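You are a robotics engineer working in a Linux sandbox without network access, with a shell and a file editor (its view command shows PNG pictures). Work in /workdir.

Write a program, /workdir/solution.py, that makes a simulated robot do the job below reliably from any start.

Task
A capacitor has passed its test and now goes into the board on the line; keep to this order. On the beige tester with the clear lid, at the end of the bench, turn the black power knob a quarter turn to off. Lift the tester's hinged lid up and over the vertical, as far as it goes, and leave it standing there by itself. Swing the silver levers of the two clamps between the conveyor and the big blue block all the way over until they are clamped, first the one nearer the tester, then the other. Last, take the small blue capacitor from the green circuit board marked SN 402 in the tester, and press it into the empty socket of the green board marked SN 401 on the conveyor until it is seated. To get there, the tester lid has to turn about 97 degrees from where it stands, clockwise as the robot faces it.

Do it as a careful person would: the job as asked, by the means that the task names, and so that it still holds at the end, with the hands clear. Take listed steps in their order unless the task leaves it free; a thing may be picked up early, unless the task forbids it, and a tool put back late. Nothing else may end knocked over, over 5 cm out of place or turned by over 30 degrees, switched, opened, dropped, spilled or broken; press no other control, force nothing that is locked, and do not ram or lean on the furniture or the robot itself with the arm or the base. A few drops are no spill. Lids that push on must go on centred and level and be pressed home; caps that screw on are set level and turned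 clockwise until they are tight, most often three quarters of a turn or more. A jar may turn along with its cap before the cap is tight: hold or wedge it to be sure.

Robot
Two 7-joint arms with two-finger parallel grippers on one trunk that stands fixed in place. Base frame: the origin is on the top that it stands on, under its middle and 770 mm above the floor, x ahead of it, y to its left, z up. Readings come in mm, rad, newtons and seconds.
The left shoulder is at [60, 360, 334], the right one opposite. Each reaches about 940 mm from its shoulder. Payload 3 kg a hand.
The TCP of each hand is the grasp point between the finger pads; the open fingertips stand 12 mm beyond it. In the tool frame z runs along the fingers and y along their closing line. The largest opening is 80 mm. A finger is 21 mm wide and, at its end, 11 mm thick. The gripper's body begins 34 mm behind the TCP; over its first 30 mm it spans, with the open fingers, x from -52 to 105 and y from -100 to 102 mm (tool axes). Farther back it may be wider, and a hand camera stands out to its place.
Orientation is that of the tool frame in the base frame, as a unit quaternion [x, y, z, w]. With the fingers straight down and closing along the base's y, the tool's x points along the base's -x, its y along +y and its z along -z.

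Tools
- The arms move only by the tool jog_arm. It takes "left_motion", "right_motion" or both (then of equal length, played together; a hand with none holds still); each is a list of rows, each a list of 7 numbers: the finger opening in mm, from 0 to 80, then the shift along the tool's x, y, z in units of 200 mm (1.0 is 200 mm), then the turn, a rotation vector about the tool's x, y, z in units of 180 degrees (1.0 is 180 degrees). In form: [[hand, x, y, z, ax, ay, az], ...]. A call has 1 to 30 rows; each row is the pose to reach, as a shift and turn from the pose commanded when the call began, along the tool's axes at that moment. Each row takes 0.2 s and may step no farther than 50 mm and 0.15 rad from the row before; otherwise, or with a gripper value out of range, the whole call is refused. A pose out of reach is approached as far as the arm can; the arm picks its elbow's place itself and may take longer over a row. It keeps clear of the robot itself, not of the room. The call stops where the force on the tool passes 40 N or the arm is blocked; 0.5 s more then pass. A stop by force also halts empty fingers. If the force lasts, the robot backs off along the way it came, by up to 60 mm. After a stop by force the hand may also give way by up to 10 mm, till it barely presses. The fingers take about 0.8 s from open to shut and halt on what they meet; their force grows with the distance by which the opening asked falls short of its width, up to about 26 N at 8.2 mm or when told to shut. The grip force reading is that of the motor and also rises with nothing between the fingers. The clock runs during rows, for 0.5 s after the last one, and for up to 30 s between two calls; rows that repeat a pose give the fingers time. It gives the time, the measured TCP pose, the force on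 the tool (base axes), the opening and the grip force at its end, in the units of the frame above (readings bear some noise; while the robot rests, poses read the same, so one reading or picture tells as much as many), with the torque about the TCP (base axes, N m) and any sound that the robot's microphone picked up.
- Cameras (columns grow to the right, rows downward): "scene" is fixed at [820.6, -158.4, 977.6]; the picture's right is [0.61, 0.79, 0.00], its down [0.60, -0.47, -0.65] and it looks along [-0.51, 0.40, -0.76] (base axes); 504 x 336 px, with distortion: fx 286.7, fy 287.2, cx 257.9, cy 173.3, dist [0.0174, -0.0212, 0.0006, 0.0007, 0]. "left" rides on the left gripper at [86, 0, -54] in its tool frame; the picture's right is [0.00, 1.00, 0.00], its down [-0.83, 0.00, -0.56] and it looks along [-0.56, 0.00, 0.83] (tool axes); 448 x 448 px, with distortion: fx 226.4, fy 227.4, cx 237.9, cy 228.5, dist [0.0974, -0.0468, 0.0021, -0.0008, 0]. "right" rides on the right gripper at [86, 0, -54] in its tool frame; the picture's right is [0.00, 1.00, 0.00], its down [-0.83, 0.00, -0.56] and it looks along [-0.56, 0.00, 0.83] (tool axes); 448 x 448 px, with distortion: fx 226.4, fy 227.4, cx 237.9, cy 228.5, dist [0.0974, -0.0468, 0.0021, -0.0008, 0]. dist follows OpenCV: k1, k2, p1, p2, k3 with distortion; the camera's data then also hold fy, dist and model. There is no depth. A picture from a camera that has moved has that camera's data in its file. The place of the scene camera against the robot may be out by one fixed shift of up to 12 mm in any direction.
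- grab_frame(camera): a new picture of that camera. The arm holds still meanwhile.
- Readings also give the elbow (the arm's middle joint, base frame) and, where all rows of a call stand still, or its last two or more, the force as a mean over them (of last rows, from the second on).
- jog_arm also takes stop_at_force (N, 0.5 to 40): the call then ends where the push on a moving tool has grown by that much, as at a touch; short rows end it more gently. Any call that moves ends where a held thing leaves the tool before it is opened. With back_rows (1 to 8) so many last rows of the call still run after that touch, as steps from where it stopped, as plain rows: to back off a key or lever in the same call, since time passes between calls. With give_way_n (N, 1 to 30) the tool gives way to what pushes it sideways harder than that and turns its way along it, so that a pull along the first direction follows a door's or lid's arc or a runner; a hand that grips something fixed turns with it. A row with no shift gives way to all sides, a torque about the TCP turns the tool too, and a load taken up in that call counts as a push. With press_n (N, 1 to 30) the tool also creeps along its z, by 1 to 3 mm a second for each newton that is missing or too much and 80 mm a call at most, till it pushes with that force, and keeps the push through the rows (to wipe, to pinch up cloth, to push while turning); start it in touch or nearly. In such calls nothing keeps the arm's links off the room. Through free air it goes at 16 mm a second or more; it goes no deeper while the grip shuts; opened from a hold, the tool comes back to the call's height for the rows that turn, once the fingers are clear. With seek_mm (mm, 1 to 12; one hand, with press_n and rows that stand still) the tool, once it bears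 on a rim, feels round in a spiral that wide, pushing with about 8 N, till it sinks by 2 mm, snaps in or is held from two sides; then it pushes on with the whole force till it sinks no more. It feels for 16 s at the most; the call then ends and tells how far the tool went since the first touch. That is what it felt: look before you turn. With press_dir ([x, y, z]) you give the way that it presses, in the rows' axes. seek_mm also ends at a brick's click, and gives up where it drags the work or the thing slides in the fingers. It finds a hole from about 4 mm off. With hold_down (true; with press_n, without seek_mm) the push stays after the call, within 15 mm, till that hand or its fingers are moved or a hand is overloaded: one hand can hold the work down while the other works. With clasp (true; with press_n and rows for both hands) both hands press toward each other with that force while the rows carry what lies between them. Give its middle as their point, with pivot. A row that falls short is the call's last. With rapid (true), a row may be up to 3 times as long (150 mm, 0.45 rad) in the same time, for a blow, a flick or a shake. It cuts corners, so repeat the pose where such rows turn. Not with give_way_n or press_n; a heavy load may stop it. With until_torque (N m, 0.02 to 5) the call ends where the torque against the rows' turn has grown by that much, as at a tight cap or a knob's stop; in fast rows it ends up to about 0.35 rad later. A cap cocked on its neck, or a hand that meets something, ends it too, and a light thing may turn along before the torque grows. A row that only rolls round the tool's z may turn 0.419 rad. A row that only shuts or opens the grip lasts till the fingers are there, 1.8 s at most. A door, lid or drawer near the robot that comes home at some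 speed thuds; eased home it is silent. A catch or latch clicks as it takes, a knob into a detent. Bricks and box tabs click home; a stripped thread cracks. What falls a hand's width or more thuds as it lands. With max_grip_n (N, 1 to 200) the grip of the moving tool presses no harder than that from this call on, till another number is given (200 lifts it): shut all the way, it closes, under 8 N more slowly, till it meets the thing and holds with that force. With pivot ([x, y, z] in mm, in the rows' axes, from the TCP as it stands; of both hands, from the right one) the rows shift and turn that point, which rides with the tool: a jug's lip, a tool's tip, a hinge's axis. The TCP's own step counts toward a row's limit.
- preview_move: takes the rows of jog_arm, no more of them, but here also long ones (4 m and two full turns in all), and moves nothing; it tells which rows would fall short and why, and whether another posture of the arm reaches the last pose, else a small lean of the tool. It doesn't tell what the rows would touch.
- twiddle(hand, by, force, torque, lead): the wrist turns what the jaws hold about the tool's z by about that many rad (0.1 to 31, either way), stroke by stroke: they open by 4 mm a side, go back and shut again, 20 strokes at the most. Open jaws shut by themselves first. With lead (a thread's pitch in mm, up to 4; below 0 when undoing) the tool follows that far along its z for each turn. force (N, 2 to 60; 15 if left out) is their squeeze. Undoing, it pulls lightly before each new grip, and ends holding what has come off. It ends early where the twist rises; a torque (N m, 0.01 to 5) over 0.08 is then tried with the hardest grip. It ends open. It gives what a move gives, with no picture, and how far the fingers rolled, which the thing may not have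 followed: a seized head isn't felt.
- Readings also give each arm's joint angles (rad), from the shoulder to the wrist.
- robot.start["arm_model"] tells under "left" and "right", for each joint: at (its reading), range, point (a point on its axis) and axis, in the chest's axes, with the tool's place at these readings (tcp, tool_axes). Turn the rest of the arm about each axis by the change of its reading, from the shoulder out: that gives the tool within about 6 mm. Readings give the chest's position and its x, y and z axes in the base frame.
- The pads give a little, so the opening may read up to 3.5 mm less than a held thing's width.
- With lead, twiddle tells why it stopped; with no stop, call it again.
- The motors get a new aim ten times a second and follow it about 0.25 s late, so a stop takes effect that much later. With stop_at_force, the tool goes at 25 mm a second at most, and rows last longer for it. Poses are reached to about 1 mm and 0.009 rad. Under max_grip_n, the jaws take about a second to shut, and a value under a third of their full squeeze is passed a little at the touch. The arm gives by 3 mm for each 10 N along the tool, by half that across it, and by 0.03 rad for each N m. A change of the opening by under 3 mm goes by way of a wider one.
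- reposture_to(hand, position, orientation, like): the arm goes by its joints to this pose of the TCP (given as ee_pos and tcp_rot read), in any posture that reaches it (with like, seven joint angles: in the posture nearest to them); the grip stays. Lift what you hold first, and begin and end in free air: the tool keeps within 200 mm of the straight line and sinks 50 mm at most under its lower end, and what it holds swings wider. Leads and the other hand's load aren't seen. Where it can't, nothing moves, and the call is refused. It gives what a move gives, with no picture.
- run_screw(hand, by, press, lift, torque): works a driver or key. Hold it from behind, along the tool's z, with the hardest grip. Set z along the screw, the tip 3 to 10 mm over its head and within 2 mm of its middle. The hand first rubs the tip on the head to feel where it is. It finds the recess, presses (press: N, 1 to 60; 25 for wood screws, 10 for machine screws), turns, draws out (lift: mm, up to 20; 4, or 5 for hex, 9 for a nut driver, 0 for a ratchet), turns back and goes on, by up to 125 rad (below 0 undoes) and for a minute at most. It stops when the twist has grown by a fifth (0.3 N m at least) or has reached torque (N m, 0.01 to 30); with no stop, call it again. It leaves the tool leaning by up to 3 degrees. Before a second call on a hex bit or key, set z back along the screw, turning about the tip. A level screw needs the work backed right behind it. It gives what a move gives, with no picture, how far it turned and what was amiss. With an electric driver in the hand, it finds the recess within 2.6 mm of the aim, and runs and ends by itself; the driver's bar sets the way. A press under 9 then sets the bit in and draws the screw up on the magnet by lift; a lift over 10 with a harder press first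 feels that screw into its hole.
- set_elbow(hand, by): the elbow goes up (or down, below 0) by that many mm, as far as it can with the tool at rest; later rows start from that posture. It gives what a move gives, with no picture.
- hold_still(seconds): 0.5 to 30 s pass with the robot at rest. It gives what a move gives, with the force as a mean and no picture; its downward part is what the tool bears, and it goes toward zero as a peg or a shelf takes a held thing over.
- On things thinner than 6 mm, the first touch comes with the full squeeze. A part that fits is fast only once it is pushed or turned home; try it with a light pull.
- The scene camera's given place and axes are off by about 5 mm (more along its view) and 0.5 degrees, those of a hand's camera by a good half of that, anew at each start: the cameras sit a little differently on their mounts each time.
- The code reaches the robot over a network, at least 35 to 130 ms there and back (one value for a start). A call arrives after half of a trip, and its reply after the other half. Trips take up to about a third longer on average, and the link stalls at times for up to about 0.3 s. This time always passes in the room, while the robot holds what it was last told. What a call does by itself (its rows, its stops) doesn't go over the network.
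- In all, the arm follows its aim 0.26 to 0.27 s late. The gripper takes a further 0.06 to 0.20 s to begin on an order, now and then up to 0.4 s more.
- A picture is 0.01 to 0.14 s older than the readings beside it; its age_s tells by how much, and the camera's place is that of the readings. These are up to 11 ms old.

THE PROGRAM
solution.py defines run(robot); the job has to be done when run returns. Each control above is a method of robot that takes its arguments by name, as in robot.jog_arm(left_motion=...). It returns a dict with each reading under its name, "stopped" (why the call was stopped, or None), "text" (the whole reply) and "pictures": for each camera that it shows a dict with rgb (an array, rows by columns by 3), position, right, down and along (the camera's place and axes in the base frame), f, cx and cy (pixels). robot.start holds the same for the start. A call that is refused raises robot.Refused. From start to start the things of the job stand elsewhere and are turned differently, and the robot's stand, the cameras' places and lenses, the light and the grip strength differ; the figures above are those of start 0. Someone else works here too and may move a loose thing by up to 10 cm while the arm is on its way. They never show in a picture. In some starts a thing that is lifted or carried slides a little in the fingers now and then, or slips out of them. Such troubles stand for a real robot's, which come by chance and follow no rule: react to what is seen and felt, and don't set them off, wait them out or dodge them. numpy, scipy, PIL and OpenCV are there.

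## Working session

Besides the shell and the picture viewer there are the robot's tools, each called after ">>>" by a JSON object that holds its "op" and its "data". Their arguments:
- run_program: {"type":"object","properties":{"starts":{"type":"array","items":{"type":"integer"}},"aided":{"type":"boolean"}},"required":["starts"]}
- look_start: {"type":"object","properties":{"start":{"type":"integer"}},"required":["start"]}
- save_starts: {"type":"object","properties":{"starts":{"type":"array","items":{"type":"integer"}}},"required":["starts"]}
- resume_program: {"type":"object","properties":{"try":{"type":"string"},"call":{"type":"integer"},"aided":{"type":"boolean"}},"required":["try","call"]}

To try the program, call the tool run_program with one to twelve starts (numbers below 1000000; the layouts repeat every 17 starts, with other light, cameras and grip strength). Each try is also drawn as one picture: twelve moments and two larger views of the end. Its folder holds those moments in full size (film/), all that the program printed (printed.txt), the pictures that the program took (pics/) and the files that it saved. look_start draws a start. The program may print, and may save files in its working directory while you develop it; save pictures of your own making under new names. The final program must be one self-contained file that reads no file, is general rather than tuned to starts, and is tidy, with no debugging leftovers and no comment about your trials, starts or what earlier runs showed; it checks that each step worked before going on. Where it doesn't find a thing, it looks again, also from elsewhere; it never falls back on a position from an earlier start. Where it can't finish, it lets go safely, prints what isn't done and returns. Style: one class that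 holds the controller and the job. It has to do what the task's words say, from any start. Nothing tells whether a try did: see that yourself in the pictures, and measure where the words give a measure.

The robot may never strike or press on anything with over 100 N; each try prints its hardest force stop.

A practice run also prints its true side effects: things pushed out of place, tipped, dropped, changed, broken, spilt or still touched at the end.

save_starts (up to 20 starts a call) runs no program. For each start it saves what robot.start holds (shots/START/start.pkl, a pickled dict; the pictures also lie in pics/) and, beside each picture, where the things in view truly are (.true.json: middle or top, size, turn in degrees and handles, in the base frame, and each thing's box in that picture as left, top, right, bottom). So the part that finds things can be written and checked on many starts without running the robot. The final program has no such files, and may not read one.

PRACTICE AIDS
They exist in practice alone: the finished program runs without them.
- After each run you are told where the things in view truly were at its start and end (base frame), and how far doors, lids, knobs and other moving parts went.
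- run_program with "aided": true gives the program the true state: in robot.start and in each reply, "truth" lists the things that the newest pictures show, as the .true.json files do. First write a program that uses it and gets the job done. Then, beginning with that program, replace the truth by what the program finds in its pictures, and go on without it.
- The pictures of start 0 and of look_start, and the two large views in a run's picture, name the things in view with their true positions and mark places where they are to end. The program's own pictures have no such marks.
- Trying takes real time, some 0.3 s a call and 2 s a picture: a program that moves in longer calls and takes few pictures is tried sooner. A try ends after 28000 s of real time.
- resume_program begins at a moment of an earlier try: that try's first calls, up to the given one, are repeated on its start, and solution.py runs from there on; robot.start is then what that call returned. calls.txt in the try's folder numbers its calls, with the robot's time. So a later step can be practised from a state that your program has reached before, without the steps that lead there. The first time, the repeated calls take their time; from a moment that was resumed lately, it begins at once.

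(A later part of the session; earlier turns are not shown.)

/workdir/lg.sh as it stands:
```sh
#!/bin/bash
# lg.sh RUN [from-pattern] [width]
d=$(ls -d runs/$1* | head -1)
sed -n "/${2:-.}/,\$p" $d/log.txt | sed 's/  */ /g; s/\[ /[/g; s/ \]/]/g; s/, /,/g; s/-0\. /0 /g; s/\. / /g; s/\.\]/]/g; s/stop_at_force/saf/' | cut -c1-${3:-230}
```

```bash
cd /workdir; ./lg.sh 013 "lid by hand" 200
```

```text
lid by hand 97.1
 t=64.2 l 8 [379.6 699.4 196.2 90 0.5 45.8] e [-4.5 -1.2 7.2 -0.3 0.5 -0.6] F [0.5,-1.2,2.4] T [-0.18,0.11,0.01] g 9.6 25.6 {'saf': 10} stopped in row 6 (left hand): the force on the tool changed by a
lid by hand 100.15
 t=65.2 l 1 [377.9 700.5 193.8 90 -0.1 45.8] e [-1.7 1.1 -2.4 0.1 -0.6 0.1] F [0.1,-0.4,0.7] T [0.04,-0.01,0.0] g 25.6 0.0 
 t=66.8 l 5 [420.9 700.9 236.2 90 -0.1 45.8] e [-1.7 1.1 -1.9 0.1 -0.6 0.1] F [0.0,0.3,-0.1] T [0.03,-0.02,0.01] g 25.6 0.1 
shot 6
swing 100.5 100.38 1.0
== closing the clamps
shot 7
board 0.0 [517.95 8.68 120 -180 0 0]
 t=74.8 l 24 [410.9 378.2 447.4 32.9 0 17] e [1.4 0 -2.6 0.2 -0.1 0.4] F [-0.2,0.3,1.2] T [0.04,-0.05,0.01] g 79.8 0.0 
 t=77.6 l 11 [391 239.4 449.3 0.1 -0.2 -0.1] e [2.1 -0.9 -0.7 0.1 -0.2 -0.1] F [0.5,-0.6,0.4] T [0.0,0.0,-0.01] g 79.8 0.1 
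shot 8
board 0.92 [574.78 73.25 156.8 0.08 0 0]
 t=83.2 l 13 [579.4 2.1 381.7 0.5 0.1 0.1] e [0 1.6 -0.5 0.4 0.1 0.1] F [0.3,-0.5,0.1] T [-0.04,0.0,0.01] g 79.8 0.1 
shot 9
board 0.93 [573.48 72.95 156.63 0.34 0 0]
 t=88.6 l 12 [566.5 136.6 278.1 39.9 0.2 0.1] e [1.4 -0.7 0.8 -0.2 0.2 0.1] F [0.3,0.0,0.0] T [0.02,-0.02,-0.01] g 79.8 0.0 
shot 10
 t=91.7 l 12 [637.8 71.6 270.9 0.2 14.9 -0.2] e [-0.6 -1.4 -1.3 0.1 -0.1 -0.2] F [-0.2,0.2,-0.4] T [0.0,-0.04,0.02] g 79.8 0.0 
shot 11
 t=95.4 l 15 [532.6 5.5 268 -39.9 -12.1 12] e [0.2 0.5 -0.3 0 -0.1 0] F [-0.2,0.9,0.9] T [-0.02,0.03,-0.01] g 79.8 0.1 
shot 12
 t=98.7 l 13 [579.4 35.7 265.6 -79.9 -0.2 0.1] e [-0.8 0.6 -0.2 0.1 -0.2 0.1] F [-0.6,-0.5,-0.6] T [0.0,0.01,-0.02] g 79.8 0.0 
shot 13
BOARD [573.37 73.29 156.76 -0.01 -0.01 0.15] [4.81 -1.48 4.45 0.2 0.23 0.12] 0.93
clamps 0.89 [665.99 125.7 198.2 -0.02 0 0]
 t=104.3 l 8 [698 54.4 326.9 -58.2 0.2 0.1] e [-0.3 0.1 0.8 -0.1 0.2 0.1] F [0.5,0.0,0.4] T [0.01,0.03,-0.03] g 79.8 0.1 
shot 14
 t=107.4 l 12 [719.8 80.9 305.3 0 0.3 -0.1] e [0.4 -1.2 -1.6 0 0.3 -0.1] F [-0.3,0.0,-0.6] T [0.01,0.0,-0.02] g 79.8 0.0 
shot 15
CLAMPS [666.38 126.12 197.75 -0.02 0 0] 0.96
swing -60 -59.19 1.0
 t=111.6 l 13 [675.7 109.7 250.9 -59.4 -0.1 -0.1] e [-0.4 -0.1 -0.8 -0.2 -0.1 -0.1] F [1.3,0.0,-0.3] T [0.04,0.01,0.0] g 20.2 0.0 
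 t=113.1 l 4 [676 110 234.6 -59.3 -0.1 -0.1] e [-0.1 0.2 -0.1 -0.1 -0.1 -0.1] F [0.4,-0.4,-0.4] T [-0.01,0.03,-0.01] g 20.2 0.1 {'saf': 8} 
 t=114.8 l 4 [676 111.4 216.7 -59.3 -0.1 -0.1] e [-0.1 1.6 0 -0.1 -0.1 -0.1] F [0.2,0.2,0.3] T [0.0,-0.02,0.04] g 20.2 0.1 {'saf': 8} 
 t=115.9 l 1 [676.2 111.2 216.7 -58.9 -0.1 -0.2] e [0.1 1 0 0.3 -0.1 -0.2] F [2.9,1.0,0.4] T [-0.02,0.08,0.22] g 6.1 25.6 
 t=119.9 l 17 [684.7 125.4 216.6 -0.3 0.1 0.6] e [-0.7 -0.7 -0.1 -0.3 0.1 0.6] F [-4.8,0.9,1.1] T [0.14,-0.03,-0.28] g 6.3 26.1 
 t=120.9 l 2 [684.8 125.9 216.6 1.1 0.1 0.3] e [-0.6 -0.9 -0.1 -0.8 0.1 0.3] F [-1.5,-2.1,0.3] T [0.25,0.11,-0.33] g 6.7 26.1 click 
 t=121.8 l 2 [684.8 125.9 216.7 3.2 -0.2 0.6] e [-0.5 -1.5 0 -0.8 -0.2 0.6] F [-4.9,-2.5,0.4] T [0.17,-0.05,-0.49] g 6.8 26.0 
 t=123.2 l 1 [685 126.4 216.4 3.2 -0.2 0.3] e [-0.3 -1 -0.3 -0.8 -0.2 0.3] F [-0.3,-0.1,0.6] T [-0.02,-0.03,-0.03] g 20.5 0.0 
 t=124.6 l 4 [686 127.9 257.6 4.2 0.1 0.1] e [0.7 0.5 0.9 0.3 0.1 0.1] F [-1.0,0.3,-0.2] T [0.02,-0.01,-0.02] g 20.5 0.1 
 t=126.1 l 5 [708.8 124.3 288.8 0 -0.2 0.3] e [-1.6 -1.8 1.1 0 -0.2 0.3] F [-0.4,0.2,0.5] T [0.01,-0.04,0.01] g 79.9 0.0 
shot 16
swing -3 -1.36 1.0
swing -60 -59.44 0.95
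 t=130.1 l 12 [676.8 -18.3 250.2 -59.7 0.1 0.1] e [0.8 -1 -0.5 -0.3 0.1 0.1] F [-0.2,0.0,-0.8] T [-0.02,0.01,-0.03] g 19.2 0.0 
 t=131.7 l 4 [675.9 -16.6 233.3 -59.1 0 0.2] e [-0.1 0.7 -0.4 0.4 0 0.2] F [-0.2,-0.3,0.4] T [-0.01,0.01,0.04] g 19.2 0.1 {'saf': 8} 
 t=133.3 l 4 [675.7 -16.9 215.8 -59.1 0 0.2] e [-0.3 0.4 0.1 0.4 0 0.2] F [0.3,-0.1,0.3] T [-0.01,0.02,0.0] g 19.2 0.1 {'saf': 8} 
 t=134.5 l 1 [676.4 -16.7 216.8 -59 0 -0.3] e [0.5 0.5 1 0.4 0 -0.3] F [1.8,1.8,0.8] T [-0.1,0.08,0.2] g 6.3 25.7 
 t=138.4 l 17 [685 -1.5 216.9 -0.5 -0.1 -0.1] e [-0.3 -0.5 1.2 -0.4 -0.1 -0.1] F [-2.4,-1.7,3.2] T [0.07,-0.19,-0.25] g 6.3 26.0 click 
 t=139.4 l 2 [685 -1.2 216.9 1.1 -0.1 0.1] e [-0.3 -0.9 1.2 -0.8 -0.1 0.1] F [-1.7,-1.2,3.7] T [0.15,-0.15,-0.47] g 6.1 25.7 
 t=140.6 l 1 [685.6 -0.3 215.5 2.1 -0.1 0.1] e [0.3 0 -0.2 0.1 -0.1 0.1] F [-0.3,0.0,-1.4] T [0.0,-0.03,0.01] g 20.1 0.1 
 t=141.9 l 4 [684.8 -0.1 255 2.1 -0.1 0.1] e [-0.5 0.2 -0.7 0.1 -0.1 0.1] F [0.1,0.1,0.4] T [0.01,0.0,-0.01] g 20.1 0.0 
 t=143.5 l 5 [710.1 -0.6 287.2 -0.1 -0.1 -0.1] e [-0.2 0.4 0.5 -0.1 -0.1 -0.1] F [-0.3,-0.6,0.0] T [0.01,0.02,0.0] g 80.2 0.1 
shot 17
swing 0 -1.37 1.0
== seating the capacitor
 t=149.1 l 24 [343.4 566.7 329.6 -14.5 -0.2 0] e [1.4 -0.6 -0.4 -0.1 -0.2 0] F [0.5,-0.5,0.5] T [0.0,0.0,0.0] g 80.2 0.1 
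 t=152.7 l 15 [89.9 646.9 178.9 -24.4 0 -0.1] e [-1.1 -1 2.6 0.4 0 -0.1] F [-0.1,0.1,0.8] T [0.0,0.0,0.01] g 80.2 0.2 
shot 18
 t=155.0 l 8 [109.8 743.1 181.3 4.6 0.3 0.2] e [0.9 1.9 -0.1 -0.1 0.3 0.2] F [0.3,0.1,0.4] T [0.04,0.0,0.0] g 80.2 0.1 
shot 19
CAPACITOR 0.93 [71.46 711.51 72.92 4.74 -3.52 -1.05] [69.37 711.5 82.02 5.24 0 0]
 t=157.4 l 7 [68.4 711.4 116.8 4.5 0 -0.1] e [-3.1 -0.1 -0.1 -0.3 0 -0.1] F [-0.6,0.4,-0.9] T [-0.01,-0.04,0.01] g 70.2 0.1 
 t=159.0 l 4 [72.3 711.7 99.5 4.5 0 -0.1] e [0.8 0.2 -0.4 -0.3 0 -0.1] F [-0.3,0.7,-0.6] T [0.0,-0.03,-0.01] g 70.2 0.0 {'saf': 8} 
 t=160.6 l 4 [72.4 711.7 80.9 4.5 0 -0.1] e [0.9 0.2 -1 -0.3 0 -0.1] F [0.4,-0.4,0.3] T [-0.02,-0.01,-0.02] g 70.2 0.1 {'saf': 8} 
 t=162.3 l 1 [72.4 712 80.9 4.5 0 -0.1] e [0.7 0.4 -0.7 -0.2 0 -0.1] F [-0.6,0.6,0.3] T [0.01,0.04,0.05] g 49.2 26.0 
shot 20
 t=164.0 l 5 [72.4 711.8 92.1 4.5 0 -0.1] e [0.7 0.2 -1.5 -0.2 0 -0.1] F [-0.3,0.9,0.1] T [0.0,-0.02,-0.01] g 49.2 25.7 
 t=165.5 l 5 [71.5 712.5 132 4.5 0 -0.1] e [-0.4 0.9 -1.2 -0.1 0 -0.1] F [0.1,0.3,-0.2] T [0.01,0.02,-0.02] g 49.2 25.7 
shot 21
held 0.93 [0.33 -0.11 -8.06 0.12 2.41 -0.52]
 t=171.2 l 24 [405.5 291.6 329.9 1 -2.1 0.6] e [2.7 2.1 -0.1 0.5 0 -0] F [-0.4,-0.1,-0.1] T [-0.03,-0.01,0.04] g 49.2 26.1 
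 t=174.6 l 14 [571.5 73.1 216.6 -0.2 -2.4 0.8] e [-1.2 -0.2 -0.2 -0.1 0 0.1] F [-0.8,0.1,-1.2] T [-0.02,-0.02,-0.03] g 49.2 25.8 
shot 22
held 0.7 [-0.11 -0.21 -7.6 0.8 3.79 0.19] board 0.81 [573.47 73.17 156.76 -0.04 -0.01 0.15]
 t=176.4 l 5 [573.7 72.1 196.3 -0.8 -3.6 -0.1] e [0.6 -1.2 0 0 0.2 -0.1] F [-0.1,-0.1,-0.6] T [0.04,0.0,-0.01] g 49.2 25.5 
shot 23
held 0.72 [0.19 -0.43 -7.77 1.09 3.28 0.3] board 0.7 [573.46 72.99 156.76 -0.08 -0.01 0.15]
 t=177.8 l 3 [572.4 72.9 187.6 -1.3 -3.6 -0.1] e [-0.4 -0.5 -0.9 -0.1 -0.3 0] F [-0.2,-0.1,-0.9] T [0.0,-0.02,-0.03] g 49.2 26.3 
shot 24
held 0.73 [-0.24 -0.31 -7.64 0.88 2.61 0.35] board 0.67 [573.25 73.22 156.76 0.07 -0.01 0.15]
 t=179.3 l 3 [572.9 73.1 182.3 -0.8 -2.8 -0.2] e [-0.2 -0.4 -1.1 0 -0.1 -0.1] F [0.1,0.2,-0.6] T [-0.03,-0.03,-0.02] g 49.2 26.1 
 t=180.4 l 3 [572.9 73.2 181.3 -0.8 -2.8 -0.2] e [-0.2 -0.2 -0.8 0 -0.1 -0] F [-0.9,-0.1,0.5] T [0.03,0.01,-0.01] g 49.1 26.2 
shot 25
in socket 0.71 [-0.33 -0.29 16.74 0.29 -0.98 -0]
 t=181.8 l 3 [573 73.2 181.3 -0.8 -2.8 -0.2] e [-0.1 -0.2 0.2 0 -0.1 -0] F [0.2,0.3,-0.3] T [0.01,-0.01,0.01] g 49.1 26.1 
shot 26
in socket 0.71 [-0.33 -0.23 16.73 0.1 -1.01 -0.14]
 t=183.2 l 3 [572.7 73.1 180.1 -0.8 -2.8 -0.2] e [-0.4 -0.3 0 0 -0.1 -0] F [-0.2,0.8,-0.1] T [0.02,-0.03,-0.04] g 49.1 25.5 
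shot 27
in socket 0.91 [0.21 -0.45 15.82 -0.44 1.59 -0.56]
 t=184.6 l 3 [573.3 74 179 -0.8 -2.8 -0.2] e [0.2 0.6 -0.1 0 -0.1 -0] F [0.3,-0.4,-0.2] T [0.0,-0.02,0.0] g 49.1 25.7 
shot 28
in socket 0.9 [1.26 0.71 14.44 -0.3 3.6 -0.33]
 t=186.0 l 3 [574.4 73.4 178.7 -0.8 -2.8 -0.2] e [1.3 0 0.6 0 -0.1 -0] F [0.5,0.1,2.0] T [-0.01,0.0,0.01] g 49.1 26.0 
shot 29
in socket 0.89 [2.15 -0.13 14.05 0.17 4.58 -0.19]
 t=187.7 l 3 [573.9 72.9 176.9 -0.8 -2.8 -0.2] e [0.8 -0.5 -0.2 0 -0.1 -0] F [0.3,-0.2,0.6] T [-0.03,-0.01,0.02] g 49.1 25.8 
shot 30
in socket 0.83 [4 -0.66 12.32 -0.27 13.67 -0.32]
 t=189.1 l 3 [574.4 73.3 176.2 -0.8 -2.8 -0.1] e [1.3 -0.1 0.1 0 -0.1 0.1] F [-0.2,-0.6,1.2] T [0.01,0.04,0.0] g 49.1 25.8 
shot 31
in socket 0.81 [5.29 0.05 10.83 -0.69 15.15 -0.34]
 t=190.5 l 3 [574.5 73.3 176.2 -0.8 -2.8 -0.1] e [1.4 -0.1 1.1 0 -0.1 0.1] F [-0.6,-0.1,2.8] T [0.06,0.05,0.01] g 49.1 25.9 
shot 32
in socket 0.52 [0.84 0.02 11.11 0.19 -4.83 -0.08]
 t=191.9 l 3 [574.6 73.2 176.1 -0.8 -2.7 0] e [1.5 -0.2 2 0 -0.1 0.2] F [-1.0,0.3,5.0] T [0.13,0.03,0.05] g 49.1 26.1 
shot 33
in socket 0.52 [1.16 -0.08 11.32 0.1 -4.1 -0.05]
 t=193.3 l 3 [574.7 73 176 -0.8 -2.7 0.1] e [1.6 -0.4 2.9 0 -0.1 0.3] F [-1.1,1.8,7.5] T [0.18,0.05,0.04] g 49.1 26.3 
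shot 34
in socket 0.5 [1.27 -0.18 11.21 0.11 -5.4 0.12]
 t=194.7 l 3 [574.9 72.8 176 -0.8 -2.7 0.1] e [1.8 -0.6 3.9 0 -0.1 0.3] F [-1.0,0.7,8.9] T [0.15,0.11,0.03] g 49.1 25.4 
shot 35
in socket 0.52 [1.61 -0.65 11.17 0.17 -4.32 0.16]
 t=196.0 l 3 [574.9 72.9 175.7 -0.8 -2.9 0.1] e [1.8 -0.5 4.6 0 -0.2 0.3] F [-0.5,0.4,11.1] T [0.18,0.07,0.03] g 49.1 25.8 
shot 36
in socket 0.52 [1.59 -0.66 11.16 0.13 -4.49 0.14]
 t=197.3 l 3 [574.9 72.8 175.6 -0.8 -2.9 0.1] e [1.8 -0.6 5.5 0 -0.2 0.3] F [0.1,0.0,13.3] T [0.22,0.08,0.03] g 49.1 26.2 
shot 37
in socket 0.52 [1.56 -0.64 11.26 0.01 -2.93 0.06]
 t=198.7 l 3 [575 72.7 175.6 -0.8 -2.9 0.1] e [1.9 -0.7 6.5 0 -0.2 0.3] F [-0.7,1.2,15.1] T [0.21,0.13,0.03] g 49.1 26.2 
shot 38
in socket 0.52 [1.78 -0.83 11.12 0.15 -5.08 0.16]
 t=200.1 l 3 [575.2 72.5 175.6 -0.8 -2.9 0.1] e [2.1 -0.9 7.5 0 -0.2 0.3] F [-1.7,2.0,17.6] T [0.21,0.15,-0.01] g 49.1 25.7 
shot 39
in socket 0.52 [1.89 -1 11.18 0.17 -4.53 0.22]
 t=201.5 l 3 [575.3 72.5 175.5 -0.8 -2.9 0.1] e [2.2 -0.9 8.4 0 -0.2 0.3] F [-3.0,1.6,19.5] T [0.2,0.16,0.05] g 49.1 25.7 
shot 40
in socket 0.52 [2.11 -1.26 10.93 0.21 -4.81 0.28]
 t=203.6 l 1 [575 72.2 175.7 -0.8 -2.9 0.2] e [1.9 -1.2 8.6 0 -0.2 0.4] F [1.4,0.5,0.3] T [0.02,0.0,0.02] g 66.1 0.0 
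 t=205.2 l 5 [570.9 73.6 226.1 -0.8 -2.6 -0.2] e [-1.1 1.6 -9.5 0 0.2 -0.5] F [0.1,-0.5,0.1] T [0.02,0.01,-0.01] g 66.1 0.1 
 t=207.6 l 9 [589.8 12.2 272.6 -24.8 0 0.2] e [0.5 0.3 1.5 0.1 0 0.2] F [-1.4,0.1,0.6] T [-0.02,0.01,-0.03] g 79.9 0.0 
shot 41
 t=209.8 l 8 [615.4 97.4 275 -0.6 0 -0.2] e [0.4 -0.6 -1.1 -0.4 0 -0.2] F [-0.5,-0.6,0.1] T [-0.01,-0.02,0.01] g 79.9 0.1 
shot 42
CAPACITOR 0.88 [574.72 71.7 167.87 -0.85 -4.68 -1.78] [572.69 71.87 176.78 -0.01 0 0]
in socket [1.47 -1.49 11.12 -0.9 -4.67 -1.93]
```

```bash
cd /workdir; ls; ls dev runs; wc -l dev/p_*.py; cat build.py
```

```text
ba.py
build.py
crop.py
dev
lg.sh
mont.py
pics
runs
sheet.py
shots
solution.py
start0
t.py
tbl.py
v
dev:
base.py
calib.pkl
cam.py
e1.py
e2.py
e3.py
e4.py
e5.py
e6.py
e7.py
e8.py
off.py
p_debug.py
p_find.py
p_job.py
p_models.py
p_motion.py
p_shapes.py
p_vision.py
vtest.py

runs:
002_start0
003_start0
004_start0
005_start0
006_start0
007_start0
008_start0
008_start5
008_start8
009_start0
009_start8
010_start0
011_start0
012_start0
013_start0
   19 dev/p_debug.py
  116 dev/p_find.py
  123 dev/p_job.py
   54 dev/p_models.py
  116 dev/p_motion.py
  115 dev/p_shapes.py
  200 dev/p_vision.py
  743 total
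import sys,re
parts=['shapes','models','motion','vision','find','job']
s=''.join(open(f'/workdir/dev/p_{p}.py').read() for p in parts)
if 'final' in sys.argv:
    s=''.join(l for l in s.splitlines(True) if not l.rstrip().endswith('#D'))
else:
    s+=open('/workdir/dev/p_debug.py').read()
    for a in sys.argv[1:]: s+='\n'+open(a).read()
open('/workdir/solution.py','w').write(s)
compile(s,'solution.py','exec'); print(len(s.splitlines()),'lines')
```

```bash
cd /workdir; cat dev/p_shapes.py dev/p_models.py dev/p_motion.py
```

```text
"""Switch the tester off, open its lid, close both clamps and move the capacitor to the line's board.

The left arm does the job; the right one makes room. Things are found by laying edge models of them
over the hand camera's pictures. Lengths are in mm, angles in degrees, forces in N. A pose is
[x, y, z, yaw, pitch, roll] in the base frame; a hand with all angles 0 points down and closes along y.
"""
import itertools

import cv2
import numpy as np
from scipy.optimize import least_squares
from scipy.spatial.transform import Rotation

X, Y, Z = np.eye(3)
NONE = np.zeros(3)
GREY, GREEN, BLUE = 0, 1, 2


def turn(axis, degrees):
    return Rotation.from_rotvec(np.radians(degrees) * np.asarray(axis, float)).as_matrix()


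def axes(pose):
    return Rotation.from_euler("ZYX", pose[3:], degrees=True).as_matrix()


def tool_axes(pose):
    return axes(pose) @ turn(Y, 180)


def pose_of(position, rotation):
    return np.r_[position, Rotation.from_matrix(rotation).as_euler("ZYX", degrees=True)]


def place(pose, points):
    return np.asarray(points, float) @ axes(pose).T + pose[:3]


def chain(pose, local):
    """The pose of something that has the pose local in the frame of pose."""
    return pose_of(place(pose, local[:3]), axes(pose) @ axes(local))


def inverse(pose):
    return pose_of(-pose[:3] @ axes(pose), axes(pose).T)


def raised(pose, height):
    return pose + np.r_[height * Z, NONE]


def wrap(degrees, period=360.0):
    return (degrees + period / 2) % period - period / 2


# A shape has one row for each sample on an edge: its point, the edge's direction, the side on which
# the channel is higher, a face that must be turned to the camera, one that must be turned away,
# the channel, the signed radius where the edge is the outline of something round, and the least
# contrast that counts as that edge.
FAINT = 0.035


def edge(a, b, bright, channel=GREY, seen=NONE, hidden=NONE, radius=0.0, step=3.0):
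    a, b = np.array(a, float), np.array(b, float)
    length = np.linalg.norm(b - a)
    count = max(2, int(length / step))
    return np.array([[*(a + (b - a) * t), *((b - a) / length), *bright, *seen, *hidden, channel, radius, FAINT]
                     for t in (np.arange(count) + 0.5) / count])


def patch(x0, x1, y0, y1, z, sign, channel=GREY, foot=None, step=3.0):
    """A rectangle that is brighter (sign 1) or darker (-1) than its ground; with foot, a low block."""
    rows = []
    for a, b, out in (((x0, y0 + 1), (x0, y1 - 1), -X), ((x1, y0 + 1), (x1, y1 - 1), X),
                      ((x0 + 1, y0), (x1 - 1, y0), -Y), ((x0 + 1, y1), (x1 - 1, y1), Y)):
        rows.append(edge((*a, z), (*b, z), -sign * out, channel, hidden=NONE if foot is None else out, step=step))
        if foot is not None:
            rows.append(edge((*a, foot), (*b, foot), -sign * out, channel, seen=out, step=step))
    return np.vstack(rows)


def disc(x, y, radius, z, foot, sign, channel=GREY):
    """A low drum that is brighter (sign 1) or darker (-1) than its ground."""
    rows = []
    for angle in range(0, 360, 20):
        out, along = turn(Z, angle).T[:2]
        rim = np.array([x, y, 0]) + radius * out
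        rows.append([*(rim + z * Z), *along, *(-sign * out), *NONE, *out, channel, 0, FAINT])
        rows.append([*(rim + foot * Z), *along, *(-sign * out), *out, *NONE, channel, 0, FAINT])
    return np.array(rows)


def rod(a, b, radius, sign, step=3.0):
    return np.vstack([edge(a, b, (sign, 0, 0), radius=r, step=step) for r in (radius, -radius)])


def rounded_box(size, radius, channel):
    """The outline, from any side, of a box about the origin that is high in this channel."""
    half, faces = np.array(size) / 2 - radius, [X, Y, Z, -X, -Y, -Z]
    rows = []
    for seen in faces:
        for hidden in faces:
            if seen @ hidden == 0:
                middle, reach = (seen + hidden) * half, np.cross(seen, hidden) * (half - 0.5)
                rows.append(edge(middle - reach, middle + reach, X, channel, seen, hidden, radius, step=1.5))
    return np.vstack(rows)


def stark(shape, contrast):
    return np.c_[shape[:, :17], np.full(len(shape), contrast)]


def turned(shape, rotation):
    return np.c_[(shape[:, :15].reshape(-1, 3) @ rotation.T).reshape(-1, 15), shape[:, 15:]]


# The tester, about the foot of its knob; x runs toward the hinge.
TESTER_HEIGHT = 60.0
TESTER = np.vstack([
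    patch(95, 215, -190, 10, 3.5, -1, foot=0.5, step=6), patch(98.3, 108, -130.4, -50, 3.9, 1, step=6),
    disc(0, 0, 14.8, 4.9, 1.5, -1), disc(2.9, -185.2, 10.2, 8, 6.5, 1, GREEN),
    edge((-36.2, -8, 0), (-36.2, 29, 0), X), edge((-35, 30, 0), (29, 30, 0), -Y),
    edge((-22.7, -203, 0), (-22.7, -175, 0), -X), edge((-13.3, -203, 0), (-13.3, -175, 0), X),
    edge((-22, -203.8, 0), (-14, -203.8, 0), -Y), edge((-45, -210, -3.5), (-45, 30, -3.5), X, hidden=-X, step=8),
    edge((-38, -219.6, -2.5), (60, -219.6, -2.5), Y, hidden=-Y, step=8),
    edge((-38, 39, -3.5), (60, 39, -3.5), -Y, hidden=Y, step=8)])
PANEL = np.array([30.0, -90, 0])
POINTER = patch(6, 18, -1.15, 1.15, 22, 1, step=1)     # as it lies at OFF
KNOB_GRIP = np.array([0.0, 0, 21])

# The lid's handle, about the hinge, with the lid shut.
HINGE = np.array([242.0, -90, 10])
HANDLE = stark(np.vstack([rod((-137, -35, 68), (-137, 35, 68), 4.9, -1),
                          *(rod((-137, y, 42), (-137, y, 56), 4.9, -1, step=2) for y in (-50, 50))]), 0.08)
HANDLE_GRIP = np.array([-137.0, -10, 68])
LID_OPEN = 100.0

# The plates of the two clamps, about the foot of one lever; a lever about its foot, as it lies when clamped.
CLAMPS_OVER_BOARD = 40.0
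LEVER_FEET = np.array([[0.0, 0, 0], [0, -127.1, -1]])
CLAMPS = stark(np.vstack([
    rows for (_, y, z), length in zip(LEVER_FEET, (57.4, 60.2)) for rows in (
        edge((32.5, y - 5, z), (32.5, y + 56, z), -X), edge((16, y - 6.8, z), (31, y - 6.8, z), Y, step=1.5),
        edge((-3, y + length, z), (31, y + length, z), -Y, step=2))]), 0.15)
LEVER = stark(rod((8, 0, 9.3), (24, 0, 17.3), 3.2, 1, step=1.5), 0.06)
LEVER_GRIP = np.array([19.0, 0, 19])

# A circuit board, about the middle of its socket's floor.
BOARD = np.vstack([
    patch(-34.5, -21.1, -73, -28.3, 0, 1), patch(-41, 41, -79, 79, 0, 1, GREEN, step=6),
    *(patch(*chip, 2, -1, foot=0) for chip in (
        (-8.3, 0.45, -63, -41), (11.85, 20.5, -63, -41), (22.8, 29.55, -9, 9.1), (-25.35, -18.55, 42.15, 58.2),
        (-5.8, 14, 42.2, 62.2)))])
SOCKET_DEPTH = 5.0

# The capacitor, about its middle.
CAPACITOR_SIZE = np.array([19.0, 50.0, 22.0])
CAPACITOR = rounded_box(CAPACITOR_SIZE, 1.5, BLUE)
SEATED = np.array([0.0, 0, 12, 0, 0, 0])

# The robot.
SHOULDERS = {"left": np.array([60.0, 360, 0]), "right": np.array([60.0, -360, 0])}
CAMERA = np.array([86.0, 0, -54])
MOUNT_LEEWAY = np.array([4, 4, 4, 0.3, 0.3, 0.3])
FINGER_WIDTH = 21.0
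FINGERTIP = 12.0
CRUISE_HEIGHT = 330.0
CRUISE_RADIUS = 350.0


class Job:
    """The controller of the arms and the job that they do."""

    def __init__(self, robot):
        self.robot = robot
        self.readings = dict(robot.start)
        self.aims = {side: self.hand(side) for side in SHOULDERS}
        self.opening = 80.0
        self.clicked = False
        self.mount = np.zeros(6)
        self.tester = self.board = None
        self.views = {}

    # ------------------------------------------------------------------ motion

    @property
    def aim(self):
        """The pose that the left hand was last told; it stands within about a millimetre of it."""
        return self.aims["left"]

    def hand(self, side="left"):
        rotation = Rotation.from_quat(self.readings[side + "_tcp_rot"]).as_matrix()
        return pose_of(self.readings[side + "_ee_pos"], rotation @ turn(Y, 180))

    def gap(self):
        return self.readings["left_finger_gap"]

    def force(self):
        return np.array(self.readings["left_force"])

    def jog(self, poses, side="left", **options):
        """One call of the arm through these poses. Gives why it was stopped, or None."""
        start = self.aims[side]
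        back = tool_axes(start).T
        rows = [[self.opening if side == "left" else 80.0, *(back @ (pose[:3] - start[:3]) / 200).tolist(),
                 *(Rotation.from_matrix(back @ tool_axes(pose)).as_rotvec() / np.pi).tolist()] for pose in poses]
        reply = self.robot.jog_arm(**{side + "_motion": rows}, **options)
        self.readings.update(reply)
        self.clicked |= "click" in (reply.get("heard") or "")
        miss, way = self.hand(side) - poses[-1], np.linalg.norm(poses[-1][:3] - start[:3])
        loaded = np.linalg.norm(reply[side + "_force"]) > 2.5 or np.linalg.norm(reply[side + "_torque"]) > 0.12
        if reply["stopped"] or "press_n" in options or (np.linalg.norm(miss[:3]) > 5 and not loaded):
            trust = 1.0
        else:
            trust = 0.0 if loaded or way < 1.5 else min(0.25 + way / 600, 0.7)
        self.aims[side] = poses[-1] + trust * miss
        self.jogged(poses, side, options)  #D
        return reply["stopped"]

    def follow(self, poses, step=40.0, side="left", **options):
        """Moves the hand through these poses, however far apart. Gives why it was stopped, or None."""
        poses = list(poses)
        while poses:
            route = [self.aims[side]]
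            for pose in poses:
                change = pose - route[-1]
                count = np.ceil(max(np.linalg.norm(change[:3]) / step, abs(change[3:]).sum() / 7.5, 1))
                route.extend(np.linspace(route[-1], pose, int(count) + 1)[1:])
            route, poses = route[:23], route[23:]
            easing = [0.2 * route[-2] + 0.8 * route[-1], route[-1], route[-1]]
            stopped = self.jog(route[1:-1] + easing, side, **options)
            if stopped:
                return stopped
        return None

    def travel(self, goal, height=0.0):
        """Goes up, across and down to a pose; a long way leads round the shoulder, drawn in and high."""
        start, shoulder = self.aim, SHOULDERS["left"]
        route = [start, goal]
        height = max(start[2], goal[2], height)
        if np.linalg.norm(goal[:2] - start[:2]) > 280:
            height = max(height, CRUISE_HEIGHT)
            first, last = (np.degrees(np.arctan2(pose[1] - shoulder[1], pose[0] - shoulder[0])) for pose in route)
            if abs(last - first) > 40:
                route[1:1] = [shoulder + turn(Z, bearing) @ X * CRUISE_RADIUS
                              for bearing in np.linspace(first, last, int(abs(last - first) / 6) + 2)[1:-1]]
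        poses = [np.r_[point[:2], height, angles]
                 for point, angles in zip(route, np.linspace(start[3:], goal[3:], len(route)))]
        if self.follow(poses + [goal]) and "force" in self.readings["stopped"]:
            raise RuntimeError("something is in the arm's way")

    def fingers(self, opening):
        """Opens or shuts the fingers where the hand is. Gives the gap that they come to."""
        self.opening = float(opening)
        self.jog([self.aim])
        return self.gap()

    def take_hold(self, pose, opening, width, approach=35.0):
        """Comes down along the fingers on a thing of this width and grips it. Tells whether it is held."""
        self.opening = float(opening)
        self.travel(chain(pose, np.r_[approach * Z, NONE]))
        self.follow([chain(pose, np.r_[18 * Z, NONE])], step=10, stop_at_force=8)
        if np.linalg.norm(self.aim[:3] - pose[:3]) < 22 and not self.follow([pose], step=10, stop_at_force=8):
            if abs(self.fingers(0) - width + 1) < 3.5:
                self.clicked = False
                return True
        self.let_go(opening)
        return False

    def let_go(self, opening, distance=60.0):
        """Opens the fingers and draws them off along their length."""
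        self.fingers(opening)
        self.follow([chain(self.aim, np.r_[distance * Z, NONE])], step=20)

    def turn_home(self, arc, angle, beyond):
        """Turns what is held along an arc (a pose for each angle) to 0, and on a little till it clicks."""
        stopped = self.follow([arc(a) for a in [*np.arange(angle, -6, 4)[1:], -3, 0]])
        for extra in np.arange(2, beyond + 1, 2):
            if stopped or np.linalg.norm(self.force()) > 20:
                return
            home = self.clicked
            stopped = self.jog([arc(extra)] * 2)
            if home:
                return
```

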